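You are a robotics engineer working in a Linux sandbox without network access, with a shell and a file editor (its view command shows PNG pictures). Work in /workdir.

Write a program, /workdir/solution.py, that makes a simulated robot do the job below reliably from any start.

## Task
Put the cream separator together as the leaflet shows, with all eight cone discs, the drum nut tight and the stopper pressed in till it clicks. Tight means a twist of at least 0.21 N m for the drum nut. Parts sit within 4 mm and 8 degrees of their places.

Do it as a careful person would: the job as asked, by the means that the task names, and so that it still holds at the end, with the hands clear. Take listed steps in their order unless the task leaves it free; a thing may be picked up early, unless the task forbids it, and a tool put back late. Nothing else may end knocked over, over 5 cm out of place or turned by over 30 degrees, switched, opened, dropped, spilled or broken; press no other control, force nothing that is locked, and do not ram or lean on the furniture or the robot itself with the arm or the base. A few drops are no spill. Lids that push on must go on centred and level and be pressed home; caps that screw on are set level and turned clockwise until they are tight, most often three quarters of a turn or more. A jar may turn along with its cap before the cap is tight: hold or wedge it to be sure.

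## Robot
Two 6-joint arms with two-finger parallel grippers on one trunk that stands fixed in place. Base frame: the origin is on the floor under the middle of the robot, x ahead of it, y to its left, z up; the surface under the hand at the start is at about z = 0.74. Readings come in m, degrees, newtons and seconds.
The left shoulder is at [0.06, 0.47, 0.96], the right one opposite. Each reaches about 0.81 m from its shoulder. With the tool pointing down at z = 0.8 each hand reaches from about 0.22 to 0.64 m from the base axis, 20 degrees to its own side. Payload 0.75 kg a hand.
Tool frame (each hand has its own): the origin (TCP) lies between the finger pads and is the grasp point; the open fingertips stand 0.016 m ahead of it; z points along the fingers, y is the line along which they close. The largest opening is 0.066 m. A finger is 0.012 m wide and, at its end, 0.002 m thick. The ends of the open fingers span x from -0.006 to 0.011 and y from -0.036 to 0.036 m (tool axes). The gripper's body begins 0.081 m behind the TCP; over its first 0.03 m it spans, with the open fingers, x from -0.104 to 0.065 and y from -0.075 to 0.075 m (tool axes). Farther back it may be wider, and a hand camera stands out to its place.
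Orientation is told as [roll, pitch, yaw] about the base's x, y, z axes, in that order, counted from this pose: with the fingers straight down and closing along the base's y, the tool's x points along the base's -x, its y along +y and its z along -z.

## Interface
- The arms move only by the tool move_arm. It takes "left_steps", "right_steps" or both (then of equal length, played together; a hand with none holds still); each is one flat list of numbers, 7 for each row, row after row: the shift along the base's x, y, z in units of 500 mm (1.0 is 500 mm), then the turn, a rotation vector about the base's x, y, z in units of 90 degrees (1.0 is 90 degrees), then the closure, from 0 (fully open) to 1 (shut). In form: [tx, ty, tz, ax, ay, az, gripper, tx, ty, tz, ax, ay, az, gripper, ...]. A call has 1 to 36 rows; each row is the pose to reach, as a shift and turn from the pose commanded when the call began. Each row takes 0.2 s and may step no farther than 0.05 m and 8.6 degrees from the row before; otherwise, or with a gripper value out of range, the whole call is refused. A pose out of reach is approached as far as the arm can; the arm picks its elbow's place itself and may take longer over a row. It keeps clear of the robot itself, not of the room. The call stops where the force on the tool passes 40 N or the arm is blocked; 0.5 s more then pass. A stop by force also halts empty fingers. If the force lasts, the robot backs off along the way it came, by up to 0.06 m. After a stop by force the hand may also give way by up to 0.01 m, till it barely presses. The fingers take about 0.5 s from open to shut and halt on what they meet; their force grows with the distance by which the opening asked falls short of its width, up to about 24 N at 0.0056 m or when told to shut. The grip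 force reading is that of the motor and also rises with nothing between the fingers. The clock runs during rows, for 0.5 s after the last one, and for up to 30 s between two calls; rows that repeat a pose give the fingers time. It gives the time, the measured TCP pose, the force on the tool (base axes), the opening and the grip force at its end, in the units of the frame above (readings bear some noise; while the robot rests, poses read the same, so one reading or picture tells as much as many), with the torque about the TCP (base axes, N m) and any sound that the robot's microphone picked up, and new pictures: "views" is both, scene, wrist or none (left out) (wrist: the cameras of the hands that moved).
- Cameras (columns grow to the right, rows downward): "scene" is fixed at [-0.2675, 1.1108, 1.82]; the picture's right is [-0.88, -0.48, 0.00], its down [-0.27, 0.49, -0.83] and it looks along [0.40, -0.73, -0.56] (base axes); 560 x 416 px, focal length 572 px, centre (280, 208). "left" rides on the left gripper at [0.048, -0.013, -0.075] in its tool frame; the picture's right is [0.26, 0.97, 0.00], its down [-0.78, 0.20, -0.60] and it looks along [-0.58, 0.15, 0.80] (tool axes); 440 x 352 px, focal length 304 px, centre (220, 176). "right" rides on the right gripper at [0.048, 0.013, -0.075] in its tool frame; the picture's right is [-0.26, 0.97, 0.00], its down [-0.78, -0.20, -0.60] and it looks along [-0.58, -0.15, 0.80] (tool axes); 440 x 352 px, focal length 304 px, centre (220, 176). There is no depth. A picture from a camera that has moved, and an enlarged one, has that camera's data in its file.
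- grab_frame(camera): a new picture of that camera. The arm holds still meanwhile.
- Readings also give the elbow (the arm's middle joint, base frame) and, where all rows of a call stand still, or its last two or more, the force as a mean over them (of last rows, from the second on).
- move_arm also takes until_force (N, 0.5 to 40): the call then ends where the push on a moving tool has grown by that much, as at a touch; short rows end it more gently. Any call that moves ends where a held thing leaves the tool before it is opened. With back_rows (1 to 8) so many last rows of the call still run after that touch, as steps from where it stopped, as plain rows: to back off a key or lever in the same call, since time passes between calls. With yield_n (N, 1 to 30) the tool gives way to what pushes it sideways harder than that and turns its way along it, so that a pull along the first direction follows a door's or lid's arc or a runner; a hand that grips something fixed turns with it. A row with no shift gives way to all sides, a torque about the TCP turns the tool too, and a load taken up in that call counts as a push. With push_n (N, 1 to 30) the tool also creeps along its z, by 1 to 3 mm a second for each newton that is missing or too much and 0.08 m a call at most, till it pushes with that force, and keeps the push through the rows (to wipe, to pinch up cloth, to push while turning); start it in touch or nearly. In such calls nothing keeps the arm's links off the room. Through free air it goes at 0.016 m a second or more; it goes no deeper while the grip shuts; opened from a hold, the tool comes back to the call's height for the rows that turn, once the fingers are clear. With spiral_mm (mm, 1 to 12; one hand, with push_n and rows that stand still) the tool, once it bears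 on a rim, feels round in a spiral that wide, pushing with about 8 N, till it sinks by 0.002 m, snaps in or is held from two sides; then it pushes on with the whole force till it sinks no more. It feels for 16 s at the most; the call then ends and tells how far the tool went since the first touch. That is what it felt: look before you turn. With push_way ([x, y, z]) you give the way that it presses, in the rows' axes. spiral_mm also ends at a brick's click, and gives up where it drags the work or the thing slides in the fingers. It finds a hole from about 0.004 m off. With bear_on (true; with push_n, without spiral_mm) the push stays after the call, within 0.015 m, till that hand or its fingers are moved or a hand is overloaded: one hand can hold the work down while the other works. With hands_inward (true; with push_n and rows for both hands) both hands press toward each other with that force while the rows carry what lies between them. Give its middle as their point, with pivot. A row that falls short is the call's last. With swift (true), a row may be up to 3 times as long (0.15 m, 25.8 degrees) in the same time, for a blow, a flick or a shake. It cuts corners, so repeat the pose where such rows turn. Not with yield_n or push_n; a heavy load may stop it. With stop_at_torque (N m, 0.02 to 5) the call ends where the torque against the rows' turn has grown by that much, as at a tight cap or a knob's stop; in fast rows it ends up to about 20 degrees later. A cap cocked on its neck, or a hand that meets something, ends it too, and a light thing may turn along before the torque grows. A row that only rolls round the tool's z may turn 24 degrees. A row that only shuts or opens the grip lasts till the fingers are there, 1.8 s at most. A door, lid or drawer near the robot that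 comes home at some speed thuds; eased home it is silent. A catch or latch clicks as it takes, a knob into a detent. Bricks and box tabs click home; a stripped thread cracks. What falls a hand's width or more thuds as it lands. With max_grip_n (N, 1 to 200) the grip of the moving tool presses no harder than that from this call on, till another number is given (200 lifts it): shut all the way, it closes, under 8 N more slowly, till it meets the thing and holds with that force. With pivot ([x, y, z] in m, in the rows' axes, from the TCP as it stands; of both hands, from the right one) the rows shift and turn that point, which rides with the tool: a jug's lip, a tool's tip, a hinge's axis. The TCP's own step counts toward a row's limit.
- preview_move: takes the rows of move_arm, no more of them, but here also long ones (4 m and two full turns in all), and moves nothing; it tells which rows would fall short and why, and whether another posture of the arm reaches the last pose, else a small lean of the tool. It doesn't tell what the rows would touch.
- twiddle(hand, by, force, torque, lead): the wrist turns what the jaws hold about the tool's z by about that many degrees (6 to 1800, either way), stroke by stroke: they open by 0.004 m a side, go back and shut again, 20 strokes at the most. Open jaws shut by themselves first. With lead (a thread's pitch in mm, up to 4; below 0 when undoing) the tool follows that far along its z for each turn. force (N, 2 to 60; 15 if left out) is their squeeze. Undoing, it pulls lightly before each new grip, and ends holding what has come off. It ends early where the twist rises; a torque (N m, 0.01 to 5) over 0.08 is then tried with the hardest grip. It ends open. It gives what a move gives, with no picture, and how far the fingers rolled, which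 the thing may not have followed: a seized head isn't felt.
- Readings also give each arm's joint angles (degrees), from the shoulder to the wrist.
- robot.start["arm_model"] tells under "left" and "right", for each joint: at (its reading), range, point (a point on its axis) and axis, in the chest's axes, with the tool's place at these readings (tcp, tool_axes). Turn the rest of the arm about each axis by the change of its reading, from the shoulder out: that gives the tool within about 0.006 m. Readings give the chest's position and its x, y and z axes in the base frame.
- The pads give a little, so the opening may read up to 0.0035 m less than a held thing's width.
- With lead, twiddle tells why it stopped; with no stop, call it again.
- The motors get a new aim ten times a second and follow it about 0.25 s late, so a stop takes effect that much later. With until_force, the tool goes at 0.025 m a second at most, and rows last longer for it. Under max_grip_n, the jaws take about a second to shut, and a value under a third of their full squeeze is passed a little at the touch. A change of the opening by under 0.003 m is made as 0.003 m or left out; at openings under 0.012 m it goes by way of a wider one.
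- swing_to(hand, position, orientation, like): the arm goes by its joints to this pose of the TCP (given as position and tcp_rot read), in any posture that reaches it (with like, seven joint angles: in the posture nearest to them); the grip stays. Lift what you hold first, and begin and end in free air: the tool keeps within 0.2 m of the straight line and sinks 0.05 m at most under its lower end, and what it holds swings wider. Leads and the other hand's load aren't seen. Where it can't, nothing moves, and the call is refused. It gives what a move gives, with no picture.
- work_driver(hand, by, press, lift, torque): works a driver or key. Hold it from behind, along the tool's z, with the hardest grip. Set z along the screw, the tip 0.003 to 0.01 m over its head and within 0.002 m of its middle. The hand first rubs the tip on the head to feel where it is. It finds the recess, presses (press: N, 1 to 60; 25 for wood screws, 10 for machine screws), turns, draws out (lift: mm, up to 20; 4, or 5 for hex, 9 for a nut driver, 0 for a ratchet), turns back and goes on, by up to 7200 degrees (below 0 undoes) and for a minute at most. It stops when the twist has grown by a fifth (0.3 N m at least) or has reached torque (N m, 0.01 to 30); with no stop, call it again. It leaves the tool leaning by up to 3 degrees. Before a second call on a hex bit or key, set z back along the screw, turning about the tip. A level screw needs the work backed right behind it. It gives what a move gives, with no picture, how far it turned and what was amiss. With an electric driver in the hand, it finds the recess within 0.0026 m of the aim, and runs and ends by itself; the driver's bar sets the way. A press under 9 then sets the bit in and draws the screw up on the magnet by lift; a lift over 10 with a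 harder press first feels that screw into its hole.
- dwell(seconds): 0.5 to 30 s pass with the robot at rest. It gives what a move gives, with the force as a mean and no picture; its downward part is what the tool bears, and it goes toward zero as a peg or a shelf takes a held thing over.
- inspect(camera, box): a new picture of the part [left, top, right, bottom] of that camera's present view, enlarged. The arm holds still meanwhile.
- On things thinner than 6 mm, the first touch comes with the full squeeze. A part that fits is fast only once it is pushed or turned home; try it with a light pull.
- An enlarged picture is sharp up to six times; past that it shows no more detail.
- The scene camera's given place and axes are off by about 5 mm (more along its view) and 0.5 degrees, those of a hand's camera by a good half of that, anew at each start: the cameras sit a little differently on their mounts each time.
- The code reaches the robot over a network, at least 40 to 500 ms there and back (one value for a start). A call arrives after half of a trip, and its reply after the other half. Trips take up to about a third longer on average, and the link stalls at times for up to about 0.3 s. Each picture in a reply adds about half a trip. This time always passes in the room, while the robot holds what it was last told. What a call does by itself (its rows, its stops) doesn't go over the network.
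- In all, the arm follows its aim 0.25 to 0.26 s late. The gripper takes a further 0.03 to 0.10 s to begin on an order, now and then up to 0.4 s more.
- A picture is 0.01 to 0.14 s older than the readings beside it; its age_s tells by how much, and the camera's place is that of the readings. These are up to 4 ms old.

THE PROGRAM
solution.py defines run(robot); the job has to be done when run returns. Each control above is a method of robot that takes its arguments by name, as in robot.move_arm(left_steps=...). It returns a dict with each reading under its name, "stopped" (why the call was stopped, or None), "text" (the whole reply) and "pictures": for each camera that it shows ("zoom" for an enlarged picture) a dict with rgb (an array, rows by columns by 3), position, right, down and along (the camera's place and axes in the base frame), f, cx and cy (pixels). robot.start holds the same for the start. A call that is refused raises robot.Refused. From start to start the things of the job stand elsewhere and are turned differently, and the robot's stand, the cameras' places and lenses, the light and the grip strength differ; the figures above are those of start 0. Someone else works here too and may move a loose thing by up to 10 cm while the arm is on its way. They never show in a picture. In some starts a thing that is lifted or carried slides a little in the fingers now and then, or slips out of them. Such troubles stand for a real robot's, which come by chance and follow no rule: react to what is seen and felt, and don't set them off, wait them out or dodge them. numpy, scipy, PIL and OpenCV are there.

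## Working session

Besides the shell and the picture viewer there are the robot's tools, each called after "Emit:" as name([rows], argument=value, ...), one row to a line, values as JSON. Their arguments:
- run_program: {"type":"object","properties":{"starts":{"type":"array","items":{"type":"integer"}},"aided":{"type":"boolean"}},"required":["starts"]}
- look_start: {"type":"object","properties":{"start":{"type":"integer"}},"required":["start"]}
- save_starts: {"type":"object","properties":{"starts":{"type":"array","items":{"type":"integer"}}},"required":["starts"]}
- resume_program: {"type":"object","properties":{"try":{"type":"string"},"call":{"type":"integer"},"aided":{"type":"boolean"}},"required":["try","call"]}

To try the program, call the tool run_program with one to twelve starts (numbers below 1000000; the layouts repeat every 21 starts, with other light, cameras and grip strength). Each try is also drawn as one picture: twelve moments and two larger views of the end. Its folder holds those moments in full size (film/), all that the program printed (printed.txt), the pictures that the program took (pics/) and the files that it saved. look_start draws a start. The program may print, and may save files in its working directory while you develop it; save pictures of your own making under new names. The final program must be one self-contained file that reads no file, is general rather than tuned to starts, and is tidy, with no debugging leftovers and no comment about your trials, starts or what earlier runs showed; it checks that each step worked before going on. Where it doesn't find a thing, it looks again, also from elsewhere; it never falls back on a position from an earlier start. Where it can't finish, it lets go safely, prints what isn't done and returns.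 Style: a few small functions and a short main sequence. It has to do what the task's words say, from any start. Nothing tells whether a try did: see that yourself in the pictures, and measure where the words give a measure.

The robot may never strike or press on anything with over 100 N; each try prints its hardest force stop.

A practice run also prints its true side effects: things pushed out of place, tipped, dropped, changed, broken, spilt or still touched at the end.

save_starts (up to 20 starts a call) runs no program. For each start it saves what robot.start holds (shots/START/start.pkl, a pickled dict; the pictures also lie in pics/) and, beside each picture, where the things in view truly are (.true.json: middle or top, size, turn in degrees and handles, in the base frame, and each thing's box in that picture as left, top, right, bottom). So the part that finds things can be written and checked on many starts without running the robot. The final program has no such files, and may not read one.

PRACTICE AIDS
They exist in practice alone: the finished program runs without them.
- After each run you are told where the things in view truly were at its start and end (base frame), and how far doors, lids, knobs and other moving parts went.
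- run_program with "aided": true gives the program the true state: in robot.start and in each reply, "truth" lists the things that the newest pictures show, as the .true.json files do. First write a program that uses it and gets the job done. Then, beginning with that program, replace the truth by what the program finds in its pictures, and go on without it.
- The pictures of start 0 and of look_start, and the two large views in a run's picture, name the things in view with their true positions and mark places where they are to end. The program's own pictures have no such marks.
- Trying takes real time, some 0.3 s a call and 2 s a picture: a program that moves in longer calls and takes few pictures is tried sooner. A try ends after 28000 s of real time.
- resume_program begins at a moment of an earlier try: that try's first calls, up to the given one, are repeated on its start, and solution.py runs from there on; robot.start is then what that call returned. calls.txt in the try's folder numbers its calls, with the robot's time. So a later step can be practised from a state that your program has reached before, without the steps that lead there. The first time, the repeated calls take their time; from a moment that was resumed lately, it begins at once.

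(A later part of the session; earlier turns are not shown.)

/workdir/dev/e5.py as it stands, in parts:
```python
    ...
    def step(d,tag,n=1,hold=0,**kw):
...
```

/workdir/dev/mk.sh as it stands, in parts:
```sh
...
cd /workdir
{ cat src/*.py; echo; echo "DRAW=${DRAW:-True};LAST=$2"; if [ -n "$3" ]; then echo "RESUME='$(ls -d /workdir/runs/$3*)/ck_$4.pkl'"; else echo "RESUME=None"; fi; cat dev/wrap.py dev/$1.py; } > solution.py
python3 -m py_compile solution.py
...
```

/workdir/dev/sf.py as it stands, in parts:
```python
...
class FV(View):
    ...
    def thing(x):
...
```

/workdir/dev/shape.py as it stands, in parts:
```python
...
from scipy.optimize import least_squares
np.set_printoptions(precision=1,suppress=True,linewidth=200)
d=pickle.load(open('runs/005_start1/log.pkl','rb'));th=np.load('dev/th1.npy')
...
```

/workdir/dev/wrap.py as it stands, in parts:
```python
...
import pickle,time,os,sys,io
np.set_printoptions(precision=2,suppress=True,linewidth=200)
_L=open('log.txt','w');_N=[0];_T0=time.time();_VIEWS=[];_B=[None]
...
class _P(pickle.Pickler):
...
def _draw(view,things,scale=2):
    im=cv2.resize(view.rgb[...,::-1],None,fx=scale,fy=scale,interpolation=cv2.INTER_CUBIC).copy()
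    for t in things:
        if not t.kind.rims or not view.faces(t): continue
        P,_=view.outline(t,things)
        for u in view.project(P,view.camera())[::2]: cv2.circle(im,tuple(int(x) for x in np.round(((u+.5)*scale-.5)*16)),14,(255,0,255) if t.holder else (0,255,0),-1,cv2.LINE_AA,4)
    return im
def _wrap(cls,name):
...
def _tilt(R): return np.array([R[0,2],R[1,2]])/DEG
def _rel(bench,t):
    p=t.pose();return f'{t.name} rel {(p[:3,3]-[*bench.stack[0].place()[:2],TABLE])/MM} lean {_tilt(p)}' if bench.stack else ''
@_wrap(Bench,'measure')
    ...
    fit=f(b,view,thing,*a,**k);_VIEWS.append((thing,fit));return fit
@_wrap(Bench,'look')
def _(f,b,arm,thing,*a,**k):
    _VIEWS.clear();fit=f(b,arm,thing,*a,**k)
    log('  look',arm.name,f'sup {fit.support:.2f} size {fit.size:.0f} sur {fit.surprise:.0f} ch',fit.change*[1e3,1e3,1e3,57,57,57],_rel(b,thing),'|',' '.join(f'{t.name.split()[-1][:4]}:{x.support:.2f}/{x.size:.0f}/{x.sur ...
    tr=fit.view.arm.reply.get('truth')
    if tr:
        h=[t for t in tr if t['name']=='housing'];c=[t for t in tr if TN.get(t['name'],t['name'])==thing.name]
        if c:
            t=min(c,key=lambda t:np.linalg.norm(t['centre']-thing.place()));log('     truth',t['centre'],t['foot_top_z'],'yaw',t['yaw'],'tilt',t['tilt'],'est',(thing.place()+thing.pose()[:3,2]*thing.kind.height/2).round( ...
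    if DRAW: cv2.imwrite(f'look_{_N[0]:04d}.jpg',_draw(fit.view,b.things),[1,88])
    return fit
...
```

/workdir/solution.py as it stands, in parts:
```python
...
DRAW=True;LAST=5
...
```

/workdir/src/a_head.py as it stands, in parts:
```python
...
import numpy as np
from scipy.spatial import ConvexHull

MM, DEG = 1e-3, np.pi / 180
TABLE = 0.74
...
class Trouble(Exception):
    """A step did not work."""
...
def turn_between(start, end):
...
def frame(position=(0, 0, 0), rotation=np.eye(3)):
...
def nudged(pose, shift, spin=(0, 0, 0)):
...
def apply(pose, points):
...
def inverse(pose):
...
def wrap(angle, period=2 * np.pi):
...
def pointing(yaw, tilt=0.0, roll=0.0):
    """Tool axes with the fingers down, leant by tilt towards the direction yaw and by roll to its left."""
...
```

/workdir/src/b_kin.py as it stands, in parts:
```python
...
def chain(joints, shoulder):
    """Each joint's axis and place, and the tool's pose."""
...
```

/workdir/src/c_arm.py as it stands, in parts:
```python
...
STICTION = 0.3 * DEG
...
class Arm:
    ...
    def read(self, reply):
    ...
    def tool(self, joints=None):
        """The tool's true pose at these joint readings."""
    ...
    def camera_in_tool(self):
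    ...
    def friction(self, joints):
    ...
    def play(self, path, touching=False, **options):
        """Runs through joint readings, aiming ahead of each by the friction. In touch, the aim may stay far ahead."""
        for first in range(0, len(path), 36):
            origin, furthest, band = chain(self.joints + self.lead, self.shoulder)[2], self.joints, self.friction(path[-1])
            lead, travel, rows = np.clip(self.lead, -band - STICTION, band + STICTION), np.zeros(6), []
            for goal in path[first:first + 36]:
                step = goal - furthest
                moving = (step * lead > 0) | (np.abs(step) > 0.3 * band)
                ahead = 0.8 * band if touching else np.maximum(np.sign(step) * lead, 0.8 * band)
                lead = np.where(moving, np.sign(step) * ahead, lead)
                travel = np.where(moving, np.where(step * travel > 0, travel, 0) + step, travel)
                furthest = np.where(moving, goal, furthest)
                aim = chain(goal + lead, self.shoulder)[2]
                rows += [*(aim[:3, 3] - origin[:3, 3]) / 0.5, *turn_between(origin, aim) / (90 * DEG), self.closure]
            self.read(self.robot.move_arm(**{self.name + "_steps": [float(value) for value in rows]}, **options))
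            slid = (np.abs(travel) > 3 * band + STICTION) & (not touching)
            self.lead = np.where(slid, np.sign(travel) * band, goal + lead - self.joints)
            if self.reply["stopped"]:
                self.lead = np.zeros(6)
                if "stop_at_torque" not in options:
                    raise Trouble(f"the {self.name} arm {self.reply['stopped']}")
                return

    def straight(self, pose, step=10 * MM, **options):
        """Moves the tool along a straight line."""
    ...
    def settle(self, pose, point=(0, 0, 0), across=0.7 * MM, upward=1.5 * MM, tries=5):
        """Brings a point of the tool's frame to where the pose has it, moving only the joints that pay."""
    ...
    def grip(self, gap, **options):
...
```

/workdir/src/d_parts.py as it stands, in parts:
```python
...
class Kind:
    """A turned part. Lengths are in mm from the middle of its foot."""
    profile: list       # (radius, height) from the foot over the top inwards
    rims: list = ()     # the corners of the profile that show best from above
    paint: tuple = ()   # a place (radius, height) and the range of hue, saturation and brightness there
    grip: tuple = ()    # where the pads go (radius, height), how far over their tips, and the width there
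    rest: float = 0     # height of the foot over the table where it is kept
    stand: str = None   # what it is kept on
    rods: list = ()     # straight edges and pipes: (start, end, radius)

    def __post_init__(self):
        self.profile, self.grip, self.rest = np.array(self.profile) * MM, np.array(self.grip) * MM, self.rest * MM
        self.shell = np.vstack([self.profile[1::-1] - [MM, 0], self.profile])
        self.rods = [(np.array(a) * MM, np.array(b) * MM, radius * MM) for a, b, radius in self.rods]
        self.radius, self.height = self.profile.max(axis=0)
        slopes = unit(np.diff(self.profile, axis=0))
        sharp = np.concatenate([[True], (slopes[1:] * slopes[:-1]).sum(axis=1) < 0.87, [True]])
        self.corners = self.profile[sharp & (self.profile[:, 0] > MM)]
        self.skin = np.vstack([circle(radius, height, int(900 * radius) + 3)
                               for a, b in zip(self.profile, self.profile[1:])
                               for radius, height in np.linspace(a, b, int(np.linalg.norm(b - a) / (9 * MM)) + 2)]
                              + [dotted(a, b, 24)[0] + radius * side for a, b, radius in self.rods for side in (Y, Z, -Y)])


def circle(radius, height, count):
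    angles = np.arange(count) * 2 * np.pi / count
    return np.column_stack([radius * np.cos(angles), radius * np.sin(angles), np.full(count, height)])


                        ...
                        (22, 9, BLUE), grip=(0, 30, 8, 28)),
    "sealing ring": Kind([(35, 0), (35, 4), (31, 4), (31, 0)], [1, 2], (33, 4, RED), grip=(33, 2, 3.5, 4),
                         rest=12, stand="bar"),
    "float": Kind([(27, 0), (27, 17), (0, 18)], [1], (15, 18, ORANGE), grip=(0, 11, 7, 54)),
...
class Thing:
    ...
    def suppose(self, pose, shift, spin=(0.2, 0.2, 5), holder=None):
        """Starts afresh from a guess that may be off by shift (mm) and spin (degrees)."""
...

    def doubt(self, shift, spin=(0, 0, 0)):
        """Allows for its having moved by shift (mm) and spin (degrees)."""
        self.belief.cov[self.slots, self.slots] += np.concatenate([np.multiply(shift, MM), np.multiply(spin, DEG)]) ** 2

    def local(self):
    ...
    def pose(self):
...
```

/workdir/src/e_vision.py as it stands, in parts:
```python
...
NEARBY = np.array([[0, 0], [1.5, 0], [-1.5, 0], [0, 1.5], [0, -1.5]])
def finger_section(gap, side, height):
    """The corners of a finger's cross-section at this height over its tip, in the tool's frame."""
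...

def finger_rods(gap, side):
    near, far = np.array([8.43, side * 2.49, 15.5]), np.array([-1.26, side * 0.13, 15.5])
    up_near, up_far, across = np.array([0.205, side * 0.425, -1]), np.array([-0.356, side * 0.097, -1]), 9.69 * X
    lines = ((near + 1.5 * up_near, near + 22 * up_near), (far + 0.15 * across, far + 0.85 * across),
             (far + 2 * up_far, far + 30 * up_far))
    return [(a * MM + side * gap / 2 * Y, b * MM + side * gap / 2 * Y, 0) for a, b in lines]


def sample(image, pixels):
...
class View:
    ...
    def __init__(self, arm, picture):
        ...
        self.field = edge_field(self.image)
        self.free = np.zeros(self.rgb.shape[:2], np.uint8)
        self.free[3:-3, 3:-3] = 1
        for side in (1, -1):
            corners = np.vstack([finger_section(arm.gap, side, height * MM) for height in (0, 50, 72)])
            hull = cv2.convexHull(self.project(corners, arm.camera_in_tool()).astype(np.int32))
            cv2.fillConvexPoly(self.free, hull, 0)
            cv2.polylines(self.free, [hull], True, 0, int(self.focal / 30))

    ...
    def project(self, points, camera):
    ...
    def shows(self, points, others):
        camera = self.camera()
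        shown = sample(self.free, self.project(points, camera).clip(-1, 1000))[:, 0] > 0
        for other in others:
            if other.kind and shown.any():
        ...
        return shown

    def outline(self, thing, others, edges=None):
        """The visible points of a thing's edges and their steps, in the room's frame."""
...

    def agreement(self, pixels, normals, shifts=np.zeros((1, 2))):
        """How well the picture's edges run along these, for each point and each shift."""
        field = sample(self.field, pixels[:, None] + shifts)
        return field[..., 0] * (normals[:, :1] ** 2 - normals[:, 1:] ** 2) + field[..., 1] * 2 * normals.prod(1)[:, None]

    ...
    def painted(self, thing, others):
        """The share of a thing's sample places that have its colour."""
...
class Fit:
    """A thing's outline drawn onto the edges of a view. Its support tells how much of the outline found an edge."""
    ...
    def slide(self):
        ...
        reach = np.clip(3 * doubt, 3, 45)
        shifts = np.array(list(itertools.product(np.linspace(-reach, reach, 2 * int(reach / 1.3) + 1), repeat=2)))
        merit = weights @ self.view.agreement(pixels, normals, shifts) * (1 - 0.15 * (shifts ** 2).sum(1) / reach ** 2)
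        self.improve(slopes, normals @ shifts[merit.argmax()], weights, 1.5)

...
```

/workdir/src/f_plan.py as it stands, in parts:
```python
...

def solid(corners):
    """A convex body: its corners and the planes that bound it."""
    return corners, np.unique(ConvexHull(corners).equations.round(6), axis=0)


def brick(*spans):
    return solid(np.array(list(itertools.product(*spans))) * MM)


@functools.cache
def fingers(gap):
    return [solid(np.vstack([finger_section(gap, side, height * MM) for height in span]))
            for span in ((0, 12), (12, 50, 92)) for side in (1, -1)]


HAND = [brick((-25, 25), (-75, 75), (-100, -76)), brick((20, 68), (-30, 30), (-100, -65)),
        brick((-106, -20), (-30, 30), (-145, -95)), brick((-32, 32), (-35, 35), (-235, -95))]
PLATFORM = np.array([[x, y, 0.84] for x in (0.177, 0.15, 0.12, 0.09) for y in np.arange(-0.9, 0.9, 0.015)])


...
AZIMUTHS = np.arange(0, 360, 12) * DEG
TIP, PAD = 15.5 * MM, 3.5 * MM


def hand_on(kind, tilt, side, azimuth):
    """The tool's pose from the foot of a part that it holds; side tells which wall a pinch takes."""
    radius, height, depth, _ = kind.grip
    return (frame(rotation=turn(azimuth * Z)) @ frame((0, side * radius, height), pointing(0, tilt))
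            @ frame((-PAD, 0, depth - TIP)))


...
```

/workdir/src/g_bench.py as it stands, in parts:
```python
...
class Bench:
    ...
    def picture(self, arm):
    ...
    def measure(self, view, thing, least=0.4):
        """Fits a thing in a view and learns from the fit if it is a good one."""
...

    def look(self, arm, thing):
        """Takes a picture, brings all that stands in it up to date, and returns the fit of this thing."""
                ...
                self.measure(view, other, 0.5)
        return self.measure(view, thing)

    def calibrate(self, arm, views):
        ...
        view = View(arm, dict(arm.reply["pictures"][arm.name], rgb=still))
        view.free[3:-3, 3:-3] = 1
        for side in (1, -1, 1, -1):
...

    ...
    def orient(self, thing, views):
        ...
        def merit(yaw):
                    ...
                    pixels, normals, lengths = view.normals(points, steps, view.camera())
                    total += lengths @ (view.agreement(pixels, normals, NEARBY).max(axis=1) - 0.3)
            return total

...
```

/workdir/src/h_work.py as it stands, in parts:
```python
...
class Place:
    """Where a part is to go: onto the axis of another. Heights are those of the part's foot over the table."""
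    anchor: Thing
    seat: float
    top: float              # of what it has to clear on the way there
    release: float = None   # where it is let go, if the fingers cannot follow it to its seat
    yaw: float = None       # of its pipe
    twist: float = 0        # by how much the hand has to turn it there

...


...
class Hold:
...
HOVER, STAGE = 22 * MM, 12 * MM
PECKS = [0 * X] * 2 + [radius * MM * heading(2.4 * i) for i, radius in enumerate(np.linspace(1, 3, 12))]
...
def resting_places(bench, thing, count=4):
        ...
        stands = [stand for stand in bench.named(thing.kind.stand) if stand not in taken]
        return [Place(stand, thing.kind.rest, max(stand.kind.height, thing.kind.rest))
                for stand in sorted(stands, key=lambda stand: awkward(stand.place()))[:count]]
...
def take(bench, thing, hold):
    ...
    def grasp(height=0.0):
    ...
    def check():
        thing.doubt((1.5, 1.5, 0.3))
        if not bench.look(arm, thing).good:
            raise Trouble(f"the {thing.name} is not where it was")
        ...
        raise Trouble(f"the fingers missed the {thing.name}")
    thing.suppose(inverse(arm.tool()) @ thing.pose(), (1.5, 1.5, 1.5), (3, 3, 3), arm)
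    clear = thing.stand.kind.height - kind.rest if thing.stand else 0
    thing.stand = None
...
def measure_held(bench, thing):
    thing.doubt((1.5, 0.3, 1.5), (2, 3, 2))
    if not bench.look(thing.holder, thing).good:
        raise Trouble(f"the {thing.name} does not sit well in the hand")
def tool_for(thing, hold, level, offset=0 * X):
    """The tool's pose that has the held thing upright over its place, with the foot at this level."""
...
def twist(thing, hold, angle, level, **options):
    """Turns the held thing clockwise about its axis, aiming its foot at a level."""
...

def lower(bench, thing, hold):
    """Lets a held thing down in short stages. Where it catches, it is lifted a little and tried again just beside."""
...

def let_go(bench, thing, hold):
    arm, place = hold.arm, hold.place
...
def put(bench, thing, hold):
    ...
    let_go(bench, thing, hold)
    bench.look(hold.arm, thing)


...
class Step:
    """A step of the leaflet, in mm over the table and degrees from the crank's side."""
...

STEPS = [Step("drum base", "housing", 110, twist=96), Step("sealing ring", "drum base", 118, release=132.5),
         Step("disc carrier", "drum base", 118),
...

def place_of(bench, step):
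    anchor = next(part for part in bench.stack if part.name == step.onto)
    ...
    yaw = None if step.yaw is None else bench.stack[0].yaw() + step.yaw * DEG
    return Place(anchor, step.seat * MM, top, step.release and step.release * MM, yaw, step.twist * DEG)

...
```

View /workdir/dev/m.png

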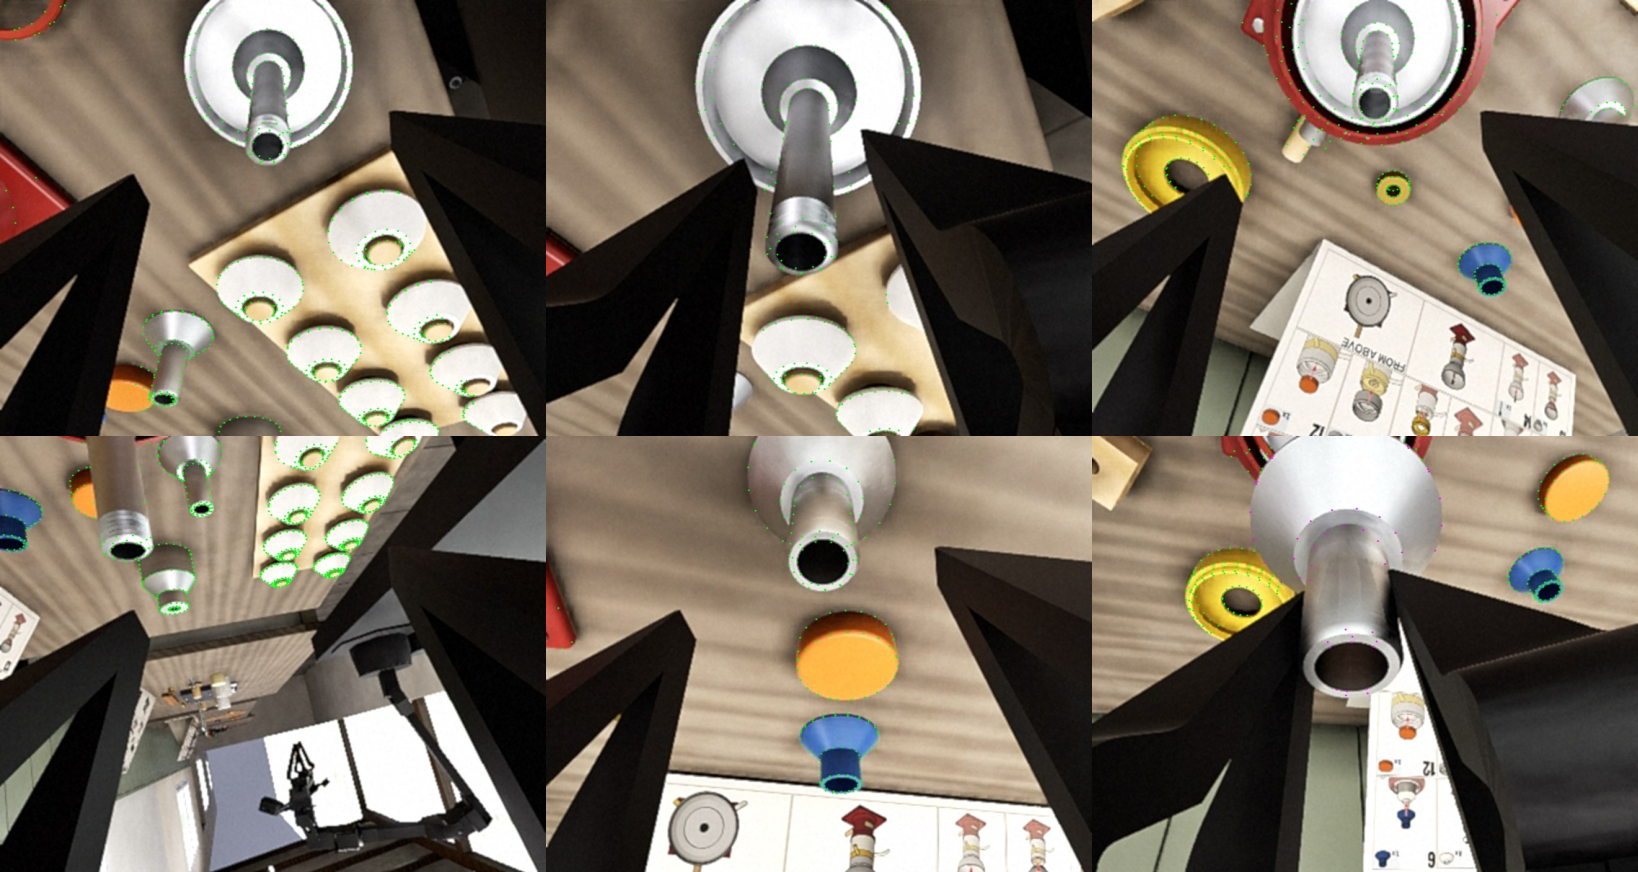

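```bash
cd /workdir; python3 - <<'EOF'
import re
def sub(f,a,b,n=1):
    s=open(f).read(); assert a in s,(f,a); open(f,'w').write(s.replace(a,b,n))
# lead rule
sub('src/c_arm.py','''            origin, furthest, band = chain(self.joints + self.lead, self.shoulder)[2], self.joints, self.friction(path[-1])
''','''            start = furthest = self.joints
            origin, band = chain(start + self.lead, self.shoulder)[2], self.friction(path[-1])
''')
sub('src/c_arm.py','''                travel = np.where(moving, np.where(step * travel > 0, travel, 0) + step, travel)
''','''                travel = np.where(moving, np.where(step * travel > 0, travel, 0) + step, travel)
''')
sub('src/c_arm.py','''            slid = (np.abs(travel) > 3 * band + STICTION) & (not touching)
''','''            made = np.abs(travel) - np.sign(travel) * (goal - self.joints)
            slid = (made > np.maximum(0.6 * np.abs(travel), 2.5 * STICTION)) & (not touching)
''')
sub('src/c_arm.py','''            start = furthest = self.joints
            origin, band = chain(start + self.lead, self.shoulder)[2], self.friction(path[-1])
''','''            origin, furthest, band = chain(self.joints + self.lead, self.shoulder)[2], self.joints, self.friction(path[-1])
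''')
# finger occlusion
sub('src/e_vision.py','''def finger_rods(''','''def solid(corners):
    """A convex body: its corners and the planes that bound it."""
    return corners, np.unique(ConvexHull(corners).equations.round(6), axis=0)


@functools.cache
def fingers(gap):
    return [solid(np.vstack([finger_section(gap, side, height * MM) for height in span]))
            for span in ((0, 12), (12, 50, 76), (76, 92)) for side in (1, -1)]


def blocked(points, eye, planes, margin=1.3 * MM):
    """Which points a convex body hides from the eye."""
    slope = (points - eye) @ planes[:, :3].T + 1e-12
    way = (margin - planes[:, 3] - planes[:, :3] @ eye) / slope
    return np.where(slope < 0, way, 0).max(axis=1, initial=0) < np.where(slope > 0, way, 1).min(axis=1, initial=1)


def finger_rods(''')
sub('src/f_plan.py','''def solid(corners):
    """A convex body: its corners and the planes that bound it."""
    return corners, np.unique(ConvexHull(corners).equations.round(6), axis=0)


''','')
sub('src/f_plan.py','''@functools.cache
def fingers(gap):
    return [solid(np.vstack([finger_section(gap, side, height * MM) for height in span]))
            for span in ((0, 12), (12, 50, 92)) for side in (1, -1)]


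''','')
sub('src/e_vision.py','''        shown = sample(self.free, self.project(points, camera).clip(-1, 1000))[:, 0] > 0
''','''        shown = np.all(np.abs(self.project(points, camera) - self.centre) < self.centre - 3, axis=1)
        in_tool = apply(inverse(self.arm.tool(self.joints)), points)
        for _, planes in self.fingers:
            shown &= ~blocked(in_tool, self.arm.camera_in_tool()[:3, 3], planes)
''')
sub('src/e_vision.py','''        self.free = np.zeros(self.rgb.shape[:2], np.uint8)
        self.free[3:-3, 3:-3] = 1
        for side in (1, -1):
            corners = np.vstack([finger_section(arm.gap, side, height * MM) for height in (0, 50, 72)])
            hull = cv2.convexHull(self.project(corners, arm.camera_in_tool()).astype(np.int32))
            cv2.fillConvexPoly(self.free, hull, 0)
''','''        self.fingers, self.free = fingers(round(arm.gap, 3))[:4], np.zeros(self.rgb.shape[:2], np.uint8)
        self.free[3:-3, 3:-3] = 1
        for corners, _ in self.fingers:
            hull = cv2.convexHull(self.project(corners, arm.camera_in_tool()).astype(np.int32))
            cv2.fillConvexPoly(self.free, hull, 0)
''')
sub('src/g_bench.py','view.free[3:-3, 3:-3] = 1','view.fingers = []')
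sub('src/e_vision.py','(12, 50, 76), (76, 92)','(12, 50, 72), (72, 92)')
# ring lean
sub('src/d_parts.py','''    rest: float = 0 ''','''    lean: float = 0     # of the hand away from the middle, in degrees
    rest: float = 0 ''')
sub('src/d_parts.py','''grip=(33, 2, 3.5, 4),
                         rest=12''','''grip=(33, 2, 4, 4),
                         lean=18, rest=12''')
sub('src/f_plan.py','''frame((0, side * radius, height), pointing(0, tilt))
            @ frame((-PAD, 0, depth - TIP)))''','''frame((0, side * radius, height), pointing(0, tilt, -side * kind.lean * DEG))
            @ frame((-PAD, 0, depth - TIP)))''')
s=open('src/h_work.py').read()
a=s.index('def lower(');b=s.index('def let_go(')
s=s[:a]+'''def descend(thing, hold, goal, offset=0 * X, press=0.0):
    """Lets a held thing down to a level in short stages, and tells whether it got there."""
    arm = hold.arm
    while thing.level() > goal + 2 * MM:
        arm.settle(tool_for(thing, hold, thing.level(), offset), thing.local()[:3, 3], upward=3 * MM, tries=2)
        level = thing.level()
        aim = max(level - STAGE, goal - press)
        arm.straight(tool_for(thing, hold, aim, offset), step=4 * MM)
        if level - thing.level() < 0.3 * (level - aim):
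            break
    return thing.level() < goal + 3.5 * MM


def lower(bench, thing, hold):
    """Lets a held thing down into its place. Where it catches, it is lifted a little and tried again just beside."""
    arm, place = hold.arm, hold.place
    arm.straight(tool_for(thing, hold, place.top + 4 * MM), step=6 * MM)
    descend(thing, hold, place.entry + 3 * MM)
    for offset in PECKS:
        measure_held(bench, thing)
        arm.settle(tool_for(thing, hold, thing.level(), offset), thing.local()[:3, 3], 0.5 * MM, 2.5 * MM)
        if descend(thing, hold, place.release or place.seat, offset, (1 if place.release else 5) * MM):
            return
        if thing.name == "drum base" and find_key(thing, hold):
            return
        arm.straight(tool_for(thing, hold, thing.level() + 5 * MM, offset), step=4 * MM)
    raise Trouble(f"the {thing.name} does not go into its place")


def find_key(thing, hold):
    """Turns the drum base on the square spindle till it drops, and tells whether it did."""
    start, seat = hold.putting, hold.place.seat
    while thing.level() > seat + 4 * MM and start - hold.putting < hold.place.twist:
        twist(thing, hold, 16 * DEG, seat)
    if thing.level() > seat + 4 * MM:
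        twist(thing, hold, hold.putting - start, hold.place.top + 4 * MM)
        return False
    twist(thing, hold, -8 * DEG, seat - 5 * MM)
    return True


'''+s[b:]
s=s.replace('''    top: float              # of what it has to clear on the way there
''','''    top: float              # of what it has to clear on the way there
    entry: float = 0        # where the close fit begins
''')
s=s.replace('''    seat: float
    release: float = None
    yaw''','''    entry: float
    seat: float
    release: float = None
    yaw''')
a=s.index('STEPS = [');b=s.index('def place_of')
s=s[:a]+'''STEPS = [Step("drum base", "housing", 122, 110.3, twist=108), Step("sealing ring", "drum base", 134, 118, 132.5),
         Step("disc carrier", "drum base", 192, 122.5),
         *[Step("cone disc", "drum base", 168, 124.7 + 2.2 * i, 138 + i) for i in range(8)],
         Step("necked disc", "drum base", 168, 142.5), Step("drum hood", "drum base", 135, 121),
         Step("drum nut", "drum base", 206, 196, twist=72), Step("skim milk spout", "housing", 125, 114, yaw=128),
         Step("cream spout", "skim milk spout", 194, 186, yaw=-128), Step("float chamber", "cream spout", 219, 211.5),
         Step("float", "float chamber", 230, 224), Step("bowl", "float chamber", 253, 245.3),
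         Step("stopper", "bowl", 276, 255)]


'''+s[b:]
s=s.replace('step.seat * MM, top, step.release','step.seat * MM, top, step.entry * MM, step.release')
s=s.replace('Place(stand, thing.kind.rest, max(stand.kind.height, thing.kind.rest))','Place(stand, thing.kind.rest, *[max(stand.kind.height, thing.kind.rest)] * 2)')
open('src/h_work.py','w').write(s)
sub('src/h_work.py','if not bench.look(thing.holder, thing).good:','if not bench.look(thing.holder, thing, 0.3).good:')
sub('src/h_work.py','if not bench.look(arm, thing).good:','if not bench.look(arm, thing, 0.3).good:')
sub('src/g_bench.py','def look(self, arm, thing):','def look(self, arm, thing, least=0.4):')
sub('src/g_bench.py','        return self.measure(view, thing)\n','        return self.measure(view, thing, least)\n')
EOF
dev/mk.sh r1 5 016 1
```

```text
[91] CHECKPOINT 1 31s
runs/016_start0
```

Emit:
resume_program(try="016_start0", call=91, aided=true)

```text
start 0: the program crashed; ended at 239 s after 33 calls; force stops 0; side effects: sep drum is still touched; sep seal is still touched; picture: runs/017_start0/film.png
truly, at the start (base frame, m): drum base middle [0.257, -0.197, 0.787], turned -101.0 degrees; sealing ring middle [0.329, -0.301, 0.754], turned -83.0 degrees; disc carrier middle [0.436, -0.054, 0.769], turned -20.0 degrees; cone disc middle [0.239, 0.172, 0.771], turned -88.0 degrees; cone disc middle [0.243, 0.086, 0.771], turned -88.0 degrees; cone disc middle [0.246, 0.0, 0.771], turned -88.0 degrees; cone disc middle [0.25, -0.086, 0.771], turned -88.0 degrees; cone disc middle [0.325, 0.175, 0.771], turned -88.0 degrees; cone disc middle [0.329, 0.089, 0.771], turned -88.0 degrees; cone disc middle [0.332, 0.003, 0.771], turned -88.0 degrees; cone disc middle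 [0.336, -0.083, 0.771], turned -88.0 degrees; necked top disc middle [0.615, -0.008, 0.759], turned -7.0 degrees; drum hood middle [0.486, 0.125, 0.777], turned -179.0 degrees; skim milk spout middle [0.352, -0.483, 0.779], turned 139.0 degrees; cream spout middle [0.707, -0.306, 0.756], turned 31.0 degrees; float chamber middle [0.38, -0.819, 0.76], turned -28.0 degrees
truly, at the end (base frame, m): drum base middle [0.473, -0.25, 0.898], turned -89.0 degrees; sealing ring middle [0.465, -0.248, 0.876], turned -56.0 degrees; disc carrier middle [0.436, -0.054, 0.769], turned -20.0 degrees; cone disc middle [0.239, 0.172, 0.771], turned -88.0 degrees; cone disc middle [0.243, 0.086, 0.771], turned -88.0 degrees; cone disc middle [0.246, 0.0, 0.771], turned -88.0 degrees; cone disc middle [0.25, -0.086, 0.771], turned -88.0 degrees; cone disc middle [0.325, 0.175, 0.771], turned -88.0 degrees; cone disc middle [0.329, 0.089, 0.771], turned -88.0 degrees; cone disc middle [0.332, 0.003, 0.771], turned -88.0 degrees; cone disc middle [0.336, -0.083, 0.771], turned -88.0 degrees; necked top disc middle [0.615, -0.008, 0.759], turned -7.0 degrees; drum hood middle [0.486, 0.125, 0.777], turned -179.0 degrees; skim milk spout middle [0.352, -0.483, 0.779], turned 139.0 degrees; cream spout middle [0.707, -0.306, 0.756], turned 31.0 degrees; float chamber middle [0.38, -0.819, 0.76], turned -28.0 degrees
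Traceback (most recent call last):
  File "solution.py", line 1367, in run
    assemble(bench,STEPS[i])
    ~~~~~~~~^^^^^^^^^^^^^^^^
  File "solution.py", line 1247, in assemble
    put(bench, thing, hold)
    ~~~^^^^^^^^^^^^^^^^^^^^
  File "solution.py", line 1204, in put
    lower(bench, thing, hold)
    ~~~~~^^^^^^^^^^^^^^^^^^^^
  File "solution.py", line 1169, in lower
    measure_held(bench, thing)
    ~~~~~~~~~~~~^^^^^^^^^^^^^^
  File "solution.py", line 1128, in measure_held
    raise Trouble(f"the {thing.name} does not sit well in the hand")
<run_path>.Trouble: the sealing ring does not sit well in the hand
```

```bash
cd /workdir; cut -c1-190 runs/017_start0/log.txt | grep -v settle; python3 dev/mont.py /workdir/dev/m.png 3 0.62 runs/017_start0/look_*.jpg
```

```text
[91] CHECKPOINT 1 27s
[91] STEP 1 sealing ring
[91]  plan sealing ring [0.33, -0.301, 0.752] right cost 2.1 tilt 20 side 1 az 12 48 to drum base [ 0.47 -0.25  0.85] 1.1s
[92]   grip 66.0 -> 65.6 0.1 moved [ 0.5  -1.2   0.71]
[93]   go right [ 54.  18. 130. -45.  39.  82.] err [-0.96 -2.47  3.93] 1.3s
[94]   look right sup 0.64 size 492 sur 3 ch [ 0.04  0.02 -1.11  0.11  0.2   0.04] sealing ring rel [-144.06  -50.12   11.33] lean [ 0.13 -0.1 ] | hous:0.40/515/2
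[94]      truth [0.329, -0.301, 0.754] [0.752, 0.756] yaw -83.0 tilt 0 est [0.3298, -0.3006, 0.7533]
[95]   straight to z 35.8 err [-1.19  0.21 -1.25] F [-0.7, 0.9, 3.8] gap 20.0 
[99]   straight to z 24.8 err [0.58 2.42 0.69] F [-4.0, -4.8, 5.0] gap 20.0 
[102]   look right sup 0.50 size 412 sur 0 ch [ 0.19 -0.26  0.07 -0.19  0.06  0.06] sealing ring rel [-143.87  -50.41   11.43] lean [ 0.14 -0.07] | hous:0.53/78/1
[102]      truth [0.329, -0.301, 0.754] [0.752, 0.756] yaw -83.0 tilt 0 est [0.33, -0.3008, 0.7534]
[103]   grip 0.0 -> 4.3 24.1 moved [ 0.1 -0.2  0. ]
[105]   look right sup 0.39 size 296 sur 11 ch [-1.54 -2.9   4.92 -0.99 -0.92  0.39] sealing ring rel [-145.02  -52.47   27.98] lean [-0.94  0.7 ] | 
[105]      truth [0.325, -0.3, 0.769] [0.762, 0.776] yaw -91.0 tilt 7 est [0.3288, -0.3029, 0.77]
[106]   go right [ 38.   7. 101. -17.  52.   2.] err [ 1.05  3.26 -3.26] 3.0s
[107]   look right sup 0.44 size 276 sur 1 ch [ 0.18 -0.27  0.86 -0.18 -0.8   0.01] sealing ring rel [  0.3    4.15 224.07] lean [ 0.57 -0.7 ] | hous:0.76/260/1 base:0.52/452/3
[107]      truth [0.468, -0.245, 0.965] [0.959, 0.97] yaw -54.0 tilt 5 est [0.4742, -0.2463, 0.9661]
[108]   straight to z 219.0 err [-1.75  1.23  0.03] F [-0.7, 0.1, 2.2] gap 4.2 foot 209.6
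[111]   straight to z 203.9 err [-0.81  1.6   0.06] F [0.3, 0.1, 3.6] gap 4.2 foot 194.4
[114]   straight to z 188.6 err [-1.26  0.77 -0.66] F [3.3, 0.0, 2.4] gap 4.2 foot 178.5
[117]   straight to z 174.2 err [-0.9   2.31  0.63] F [1.8, 0.5, 3.2] gap 4.2 foot 165.0
[120]   straight to z 159.2 err [-1.66  2.8   2.24] F [0.5, 0.1, 4.5] gap 4.1 foot 151.8
[123]   straight to z 145.9 err [-1.01  1.73 -0.27] F [-1.9, 0.0, 2.4] gap 4.1 foot 135.8
[124]   look right sup 0.29 size 256 sur 1 ch [-0.23 -0.43 -1.46  0.57  0.08  0.05] sealing ring rel [ -2.58   1.48 133.97] lean [ 1.02 -1.92] | hous:0.61/232/1 base:0.54/314/5 floa:0.48/172
[124]      truth [0.465, -0.248, 0.876] [0.869, 0.883] yaw -56.0 tilt 7 est [0.4713, -0.249, 0.876]
[124] TROUBLE the sealing ring does not sit well in the hand
```

View /workdir/dev/m.png

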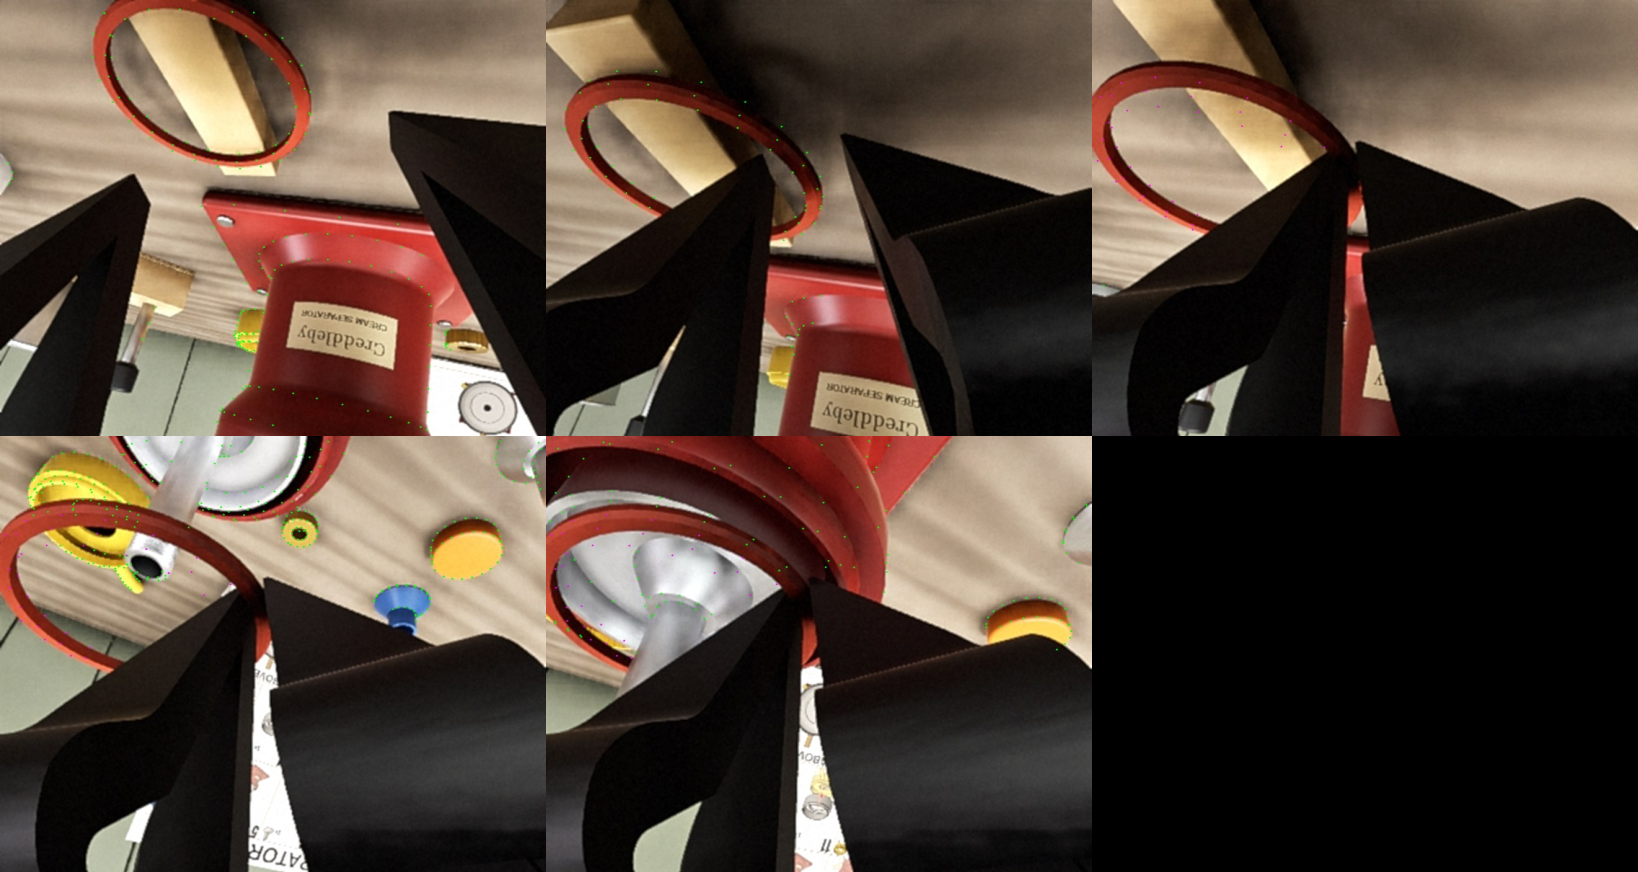

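```bash
cd /workdir; python3 - <<'EOF'
def sub(f,a,b,n=1):
    s=open(f).read(); assert a in s,(f,a); open(f,'w').write(s.replace(a,b,n))
sub('src/a_head.py','from scipy.spatial import ConvexHull\n','from scipy.spatial import ConvexHull\nfrom scipy.spatial.transform import Rotation\n')
sub('src/d_parts.py','''    def doubt(self, shift, spin=(0, 0, 0)):
        """Allows for its having moved by shift (mm) and spin (degrees)."""
        self.belief.cov[self.slots, self.slots] += np.concatenate([np.multiply(shift, MM), np.multiply(spin, DEG)]) ** 2
''','''    def play(self, shift, spin):
        """The changes of its pose, one in each column, if it shifts (mm) and spins (degrees) where it is held."""
        changes = np.diag(np.concatenate([np.multiply(shift, MM), np.multiply(spin, DEG)]))
        if self.holder:
            changes[:3] += np.cross(changes[3:].T, self.local()[:3, 3] - pinch(self.kind)).T
        return changes

    def doubt(self, shift, spin=(0, 0, 0)):
        """Allows for its having moved by shift (mm) and spin (degrees)."""
        changes = self.play(shift, spin)
        self.belief.cov[np.ix_(self.slots, self.slots)] += changes @ changes.T
''')
sub('src/d_parts.py','''def circle(radius''','''TIP, PAD = 15.5 * MM, 3.5 * MM


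def pinch(kind):
    """Where the pads hold a part, in the tool's frame."""
    return np.array([PAD, 0, TIP - kind.grip[2]])


def circle(radius''')
sub('src/f_plan.py','TIP, PAD = 15.5 * MM, 3.5 * MM\n','')
sub('src/f_plan.py','''    radius, height, depth, _ = kind.grip
''','''    radius, height = kind.grip[:2]
''')
sub('src/f_plan.py','frame((-PAD, 0, depth - TIP))','frame(-pinch(kind))')
sub('src/e_vision.py','''@functools.cache
def peaks(''','''SCATTER = np.random.default_rng(0).standard_normal((3000, 6)) * np.linspace(0, 1.5, 3000)[:, None] ** 0.5


def seek(view, thing, others, shift, spin, count=10):
    """Moves a thing to the pose that a view bears out best, among those about so far off (mm and degrees)."""
    def merit(index):
        thing.base = nudged(base, changes[index, :3], changes[index, 3:])
        fit = Fit(view, thing, others)
        thing.base = nudged(thing.base, axes.T @ fit.change[:3], axes.T @ fit.change[3:])
        fit = Fit(view, thing, others)
        return (fit.support * fit.size / (fit.size + 60) * (0.7 + 0.3 * view.painted(thing, others))
                * (1 - 0.004 * SCATTER[index] @ SCATTER[index]), index, thing.base)

    base, changes, camera = thing.base, SCATTER @ thing.play(shift, spin).T, view.camera()
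    axes = thing.holder.tool()[:3, :3] if thing.holder else np.eye(3)
    points, steps = (column[::2] for column in view.outline(thing, others))
    if len(points) < 8:
        return
    _, normals, lengths = view.normals(points, steps, camera)
    spins = Rotation.from_rotvec(changes[:, 3:] @ axes.T).as_matrix()
    moved = thing.place() + changes[:, :3] @ axes.T + np.einsum("kij,nj->nki", spins, points - thing.place())
    pixels = view.project(moved.reshape(-1, 3), camera).reshape(len(points), -1, 2)
    scores = np.minimum(lengths, 4) @ view.agreement(pixels, normals, cv2.GaussianBlur(view.field, (0, 0), 2))
    chosen = [0]
    for index in np.argsort(-scores)[:200]:
        if len(chosen) < count and np.abs(pixels[:, chosen] - pixels[:, [index]]).mean(axis=(0, 2)).min() > 2:
            chosen.append(index)
    thing.base = max(map(merit, chosen))[2]


@functools.cache
def peaks(''')
sub('src/e_vision.py','''    def agreement(self, pixels, normals, shifts=np.zeros((1, 2))):
        """How well the picture's edges run along these, for each point and each shift."""
        field = sample(self.field, pixels[:, None] + shifts)
''','''    def agreement(self, pixels, normals, field=None):
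        """How well the picture's edges run along these, for each point and each of its places."""
        field = sample(self.field if field is None else field, pixels)
''')
sub('src/e_vision.py','''        merit = weights @ self.view.agreement(pixels, normals, shifts) * (1 - 0.15 * (shifts ** 2).sum(1) / reach ** 2)
''','''        merit = weights @ self.view.agreement(pixels[:, None] + shifts, normals)
        merit *= 1 - 0.15 * (shifts ** 2).sum(axis=1) / reach ** 2
''')
sub('src/g_bench.py','view.agreement(pixels, normals, NEARBY)','view.agreement(pixels[:, None] + NEARBY, normals)')
sub('src/g_bench.py','''    def look(self, arm, thing, least=0.4):
        """Takes a picture, brings all that stands in it up to date, and returns the fit of this thing."""
        view = self.picture(arm)
''','''    def look(self, arm, thing, shift, spin):
        """Takes a picture, brings all in it up to date, and fits a thing that may have moved (mm and degrees)."""
        view = self.picture(arm)
''')
sub('src/g_bench.py','''        return self.measure(view, thing, least)
''','''        thing.doubt(np.multiply(shift, 0.3), np.multiply(spin, 0.3))
        seek(view, thing, self.things, shift, spin)
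        return self.measure(view, thing)
''')
sub('src/h_work.py','''        thing.doubt((1.5, 1.5, 0.3))
        if not bench.look(arm, thing, 0.3).good:''','''        if not bench.look(arm, thing, (4, 4, 0.5), (0.3, 0.3, 3)).good:''')
sub('src/h_work.py','''    thing.doubt((1.5, 0.3, 1.5), (2, 3, 2))
    if not bench.look(thing.holder, thing, 0.3).good:''','''    if not bench.look(thing.holder, thing, (2, 0.6, 3), (4, 5, 6 if thing.kind.grip[0] else 2)).good:''')
sub('src/h_work.py','''    thing.suppose(inverse(arm.tool()) @ thing.pose(), (1.5, 1.5, 1.5), (3, 3, 3), arm)
''','''    centred = grasp() @ nudged(np.eye(4), (inverse(grasp()) @ arm.tool())[:3, 3] * [1, 0, 1])
    thing.suppose(inverse(frame(centred[:3, 3], arm.tool()[:3, :3])) @ thing.pose(), (0.7, 0.5, 0.7), (1, 1, 1), arm)
''')
sub('src/h_work.py','    bench.look(hold.arm, thing)\n','    bench.look(hold.arm, thing, (2, 2, 4), (3, 3, 3))\n')
sub('dev/wrap.py','''@_wrap(Bench,'look')
def _(f,b,arm,thing,*a,**k):
    _VIEWS.clear();fit=f(b,arm,thing,*a,**k)
''','''_CUR=[None]
@_wrap(Bench,'picture')
def _(f,b,arm):
    v=f(b,arm)
    if DRAW and _CUR[0]: _P(open(f'v_{_N[0]:04d}.pkl','wb')).dump((b,arm,arm.reply['pictures'][arm.name],*_CUR[0]))
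    return v
@_wrap(Bench,'look')
def _(f,b,arm,thing,*a,**k):
    _VIEWS.clear();_CUR[0]=(thing,a);p0=thing.local();t0=time.time();fit=f(b,arm,thing,*a,**k);_CUR[0]=None
    fit.change=np.concatenate([thing.local()[:3,3]-p0[:3,3],turn_between(p0,thing.local())])
''')
sub('dev/wrap.py','''[::2]: cv2.circle(im,tuple(int(x) for x in np.round(((u+.5)*scale-.5)*16)),14,(255,0,255) if t.holder''','''[::2]: cv2.circle(im,tuple(int(x) for x in np.round(((u+.5)*scale-.5)*16)),28 if t.holder else 18,(255,255,0) if t.holder''')
sub('dev/wrap.py','''ch',fit.change*[1e3,1e3,1e3,57,57,57],''','''ch',(fit.change*[1e3,1e3,1e3,57,57,57]).round(1),''')
sub('dev/wrap.py','''rel {(p[:3,3]-[*bench.stack[0].place()[:2],TABLE])/MM} lean {_tilt(p)}''','''rel {((p[:3,3]-[*bench.stack[0].place()[:2],TABLE])/MM).round(1)} lean {_tilt(p).round(1)}''')
sub('dev/wrap.py','precision=2','precision=1')
EOF
dev/mk.sh r1 5 016 1
```

```text
[91] CHECKPOINT 1 31s
runs/016_start0
```

Emit:
resume_program(try="016_start0", call=91, aided=true)

```text
start 0: the program ran to its end; ended at 474 s after 168 calls; force stops 0; side effects: none; picture: runs/018_start0/film.png
truly, at the start (base frame, m): drum base middle [0.257, -0.197, 0.787], turned -101.0 degrees; sealing ring middle [0.329, -0.301, 0.754], turned -83.0 degrees; disc carrier middle [0.436, -0.054, 0.769], turned -20.0 degrees; cone disc middle [0.239, 0.172, 0.771], turned -88.0 degrees; cone disc middle [0.243, 0.086, 0.771], turned -88.0 degrees; cone disc middle [0.246, 0.0, 0.771], turned -88.0 degrees; cone disc middle [0.25, -0.086, 0.771], turned -88.0 degrees; cone disc middle [0.325, 0.175, 0.771], turned -88.0 degrees; cone disc middle [0.329, 0.089, 0.771], turned -88.0 degrees; cone disc middle [0.332, 0.003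, 0.771], turned -88.0 degrees; cone disc middle [0.336, -0.083, 0.771], turned -88.0 degrees; necked top disc middle [0.615, -0.008, 0.759], turned -7.0 degrees; drum hood middle [0.486, 0.125, 0.777], turned -179.0 degrees; skim milk spout middle [0.352, -0.483, 0.779], turned 139.0 degrees; cream spout middle [0.707, -0.306, 0.756], turned 31.0 degrees; float chamber middle [0.38, -0.819, 0.76], turned -28.0 degrees
truly, at the end (base frame, m): drum base middle [0.473, -0.25, 0.897], turned -90.0 degrees; sealing ring middle [0.474, -0.25, 0.86], turned -55.0 degrees; disc carrier middle [0.473, -0.25, 0.887], turned -19.0 degrees; cone disc middle [0.239, 0.172, 0.771], turned -88.0 degrees; cone disc middle [0.243, 0.086, 0.771], turned -88.0 degrees; cone disc middle [0.246, 0.0, 0.771], turned -88.0 degrees; cone disc middle [0.325, 0.175, 0.771], turned -88.0 degrees; cone disc middle [0.329, 0.089, 0.771], turned -88.0 degrees; cone disc middle [0.332, 0.003, 0.771], turned -88.0 degrees; cone disc middle [0.473, -0.25, 0.875], turned 152.0 degrees; necked top disc middle [0.615, -0.008, 0.759], turned -7.0 degrees; drum hood middle [0.486, 0.125, 0.777], turned -179.0 degrees; skim milk spout middle [0.352, -0.483, 0.779], turned 139.0 degrees; cream spout middle [0.707, -0.306, 0.756], turned 31.0 degrees; float chamber middle [0.38, -0.819, 0.76], turned -28.0 degrees; milk tank middle [0.645, -0.622, 0.785], turned 45.0 degrees
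truly, parts that move: cream separator crank turns from 0 (shut) to 360 (open) degrees: 0 at the start, 0 to 0 on the way, 0 at the end
```

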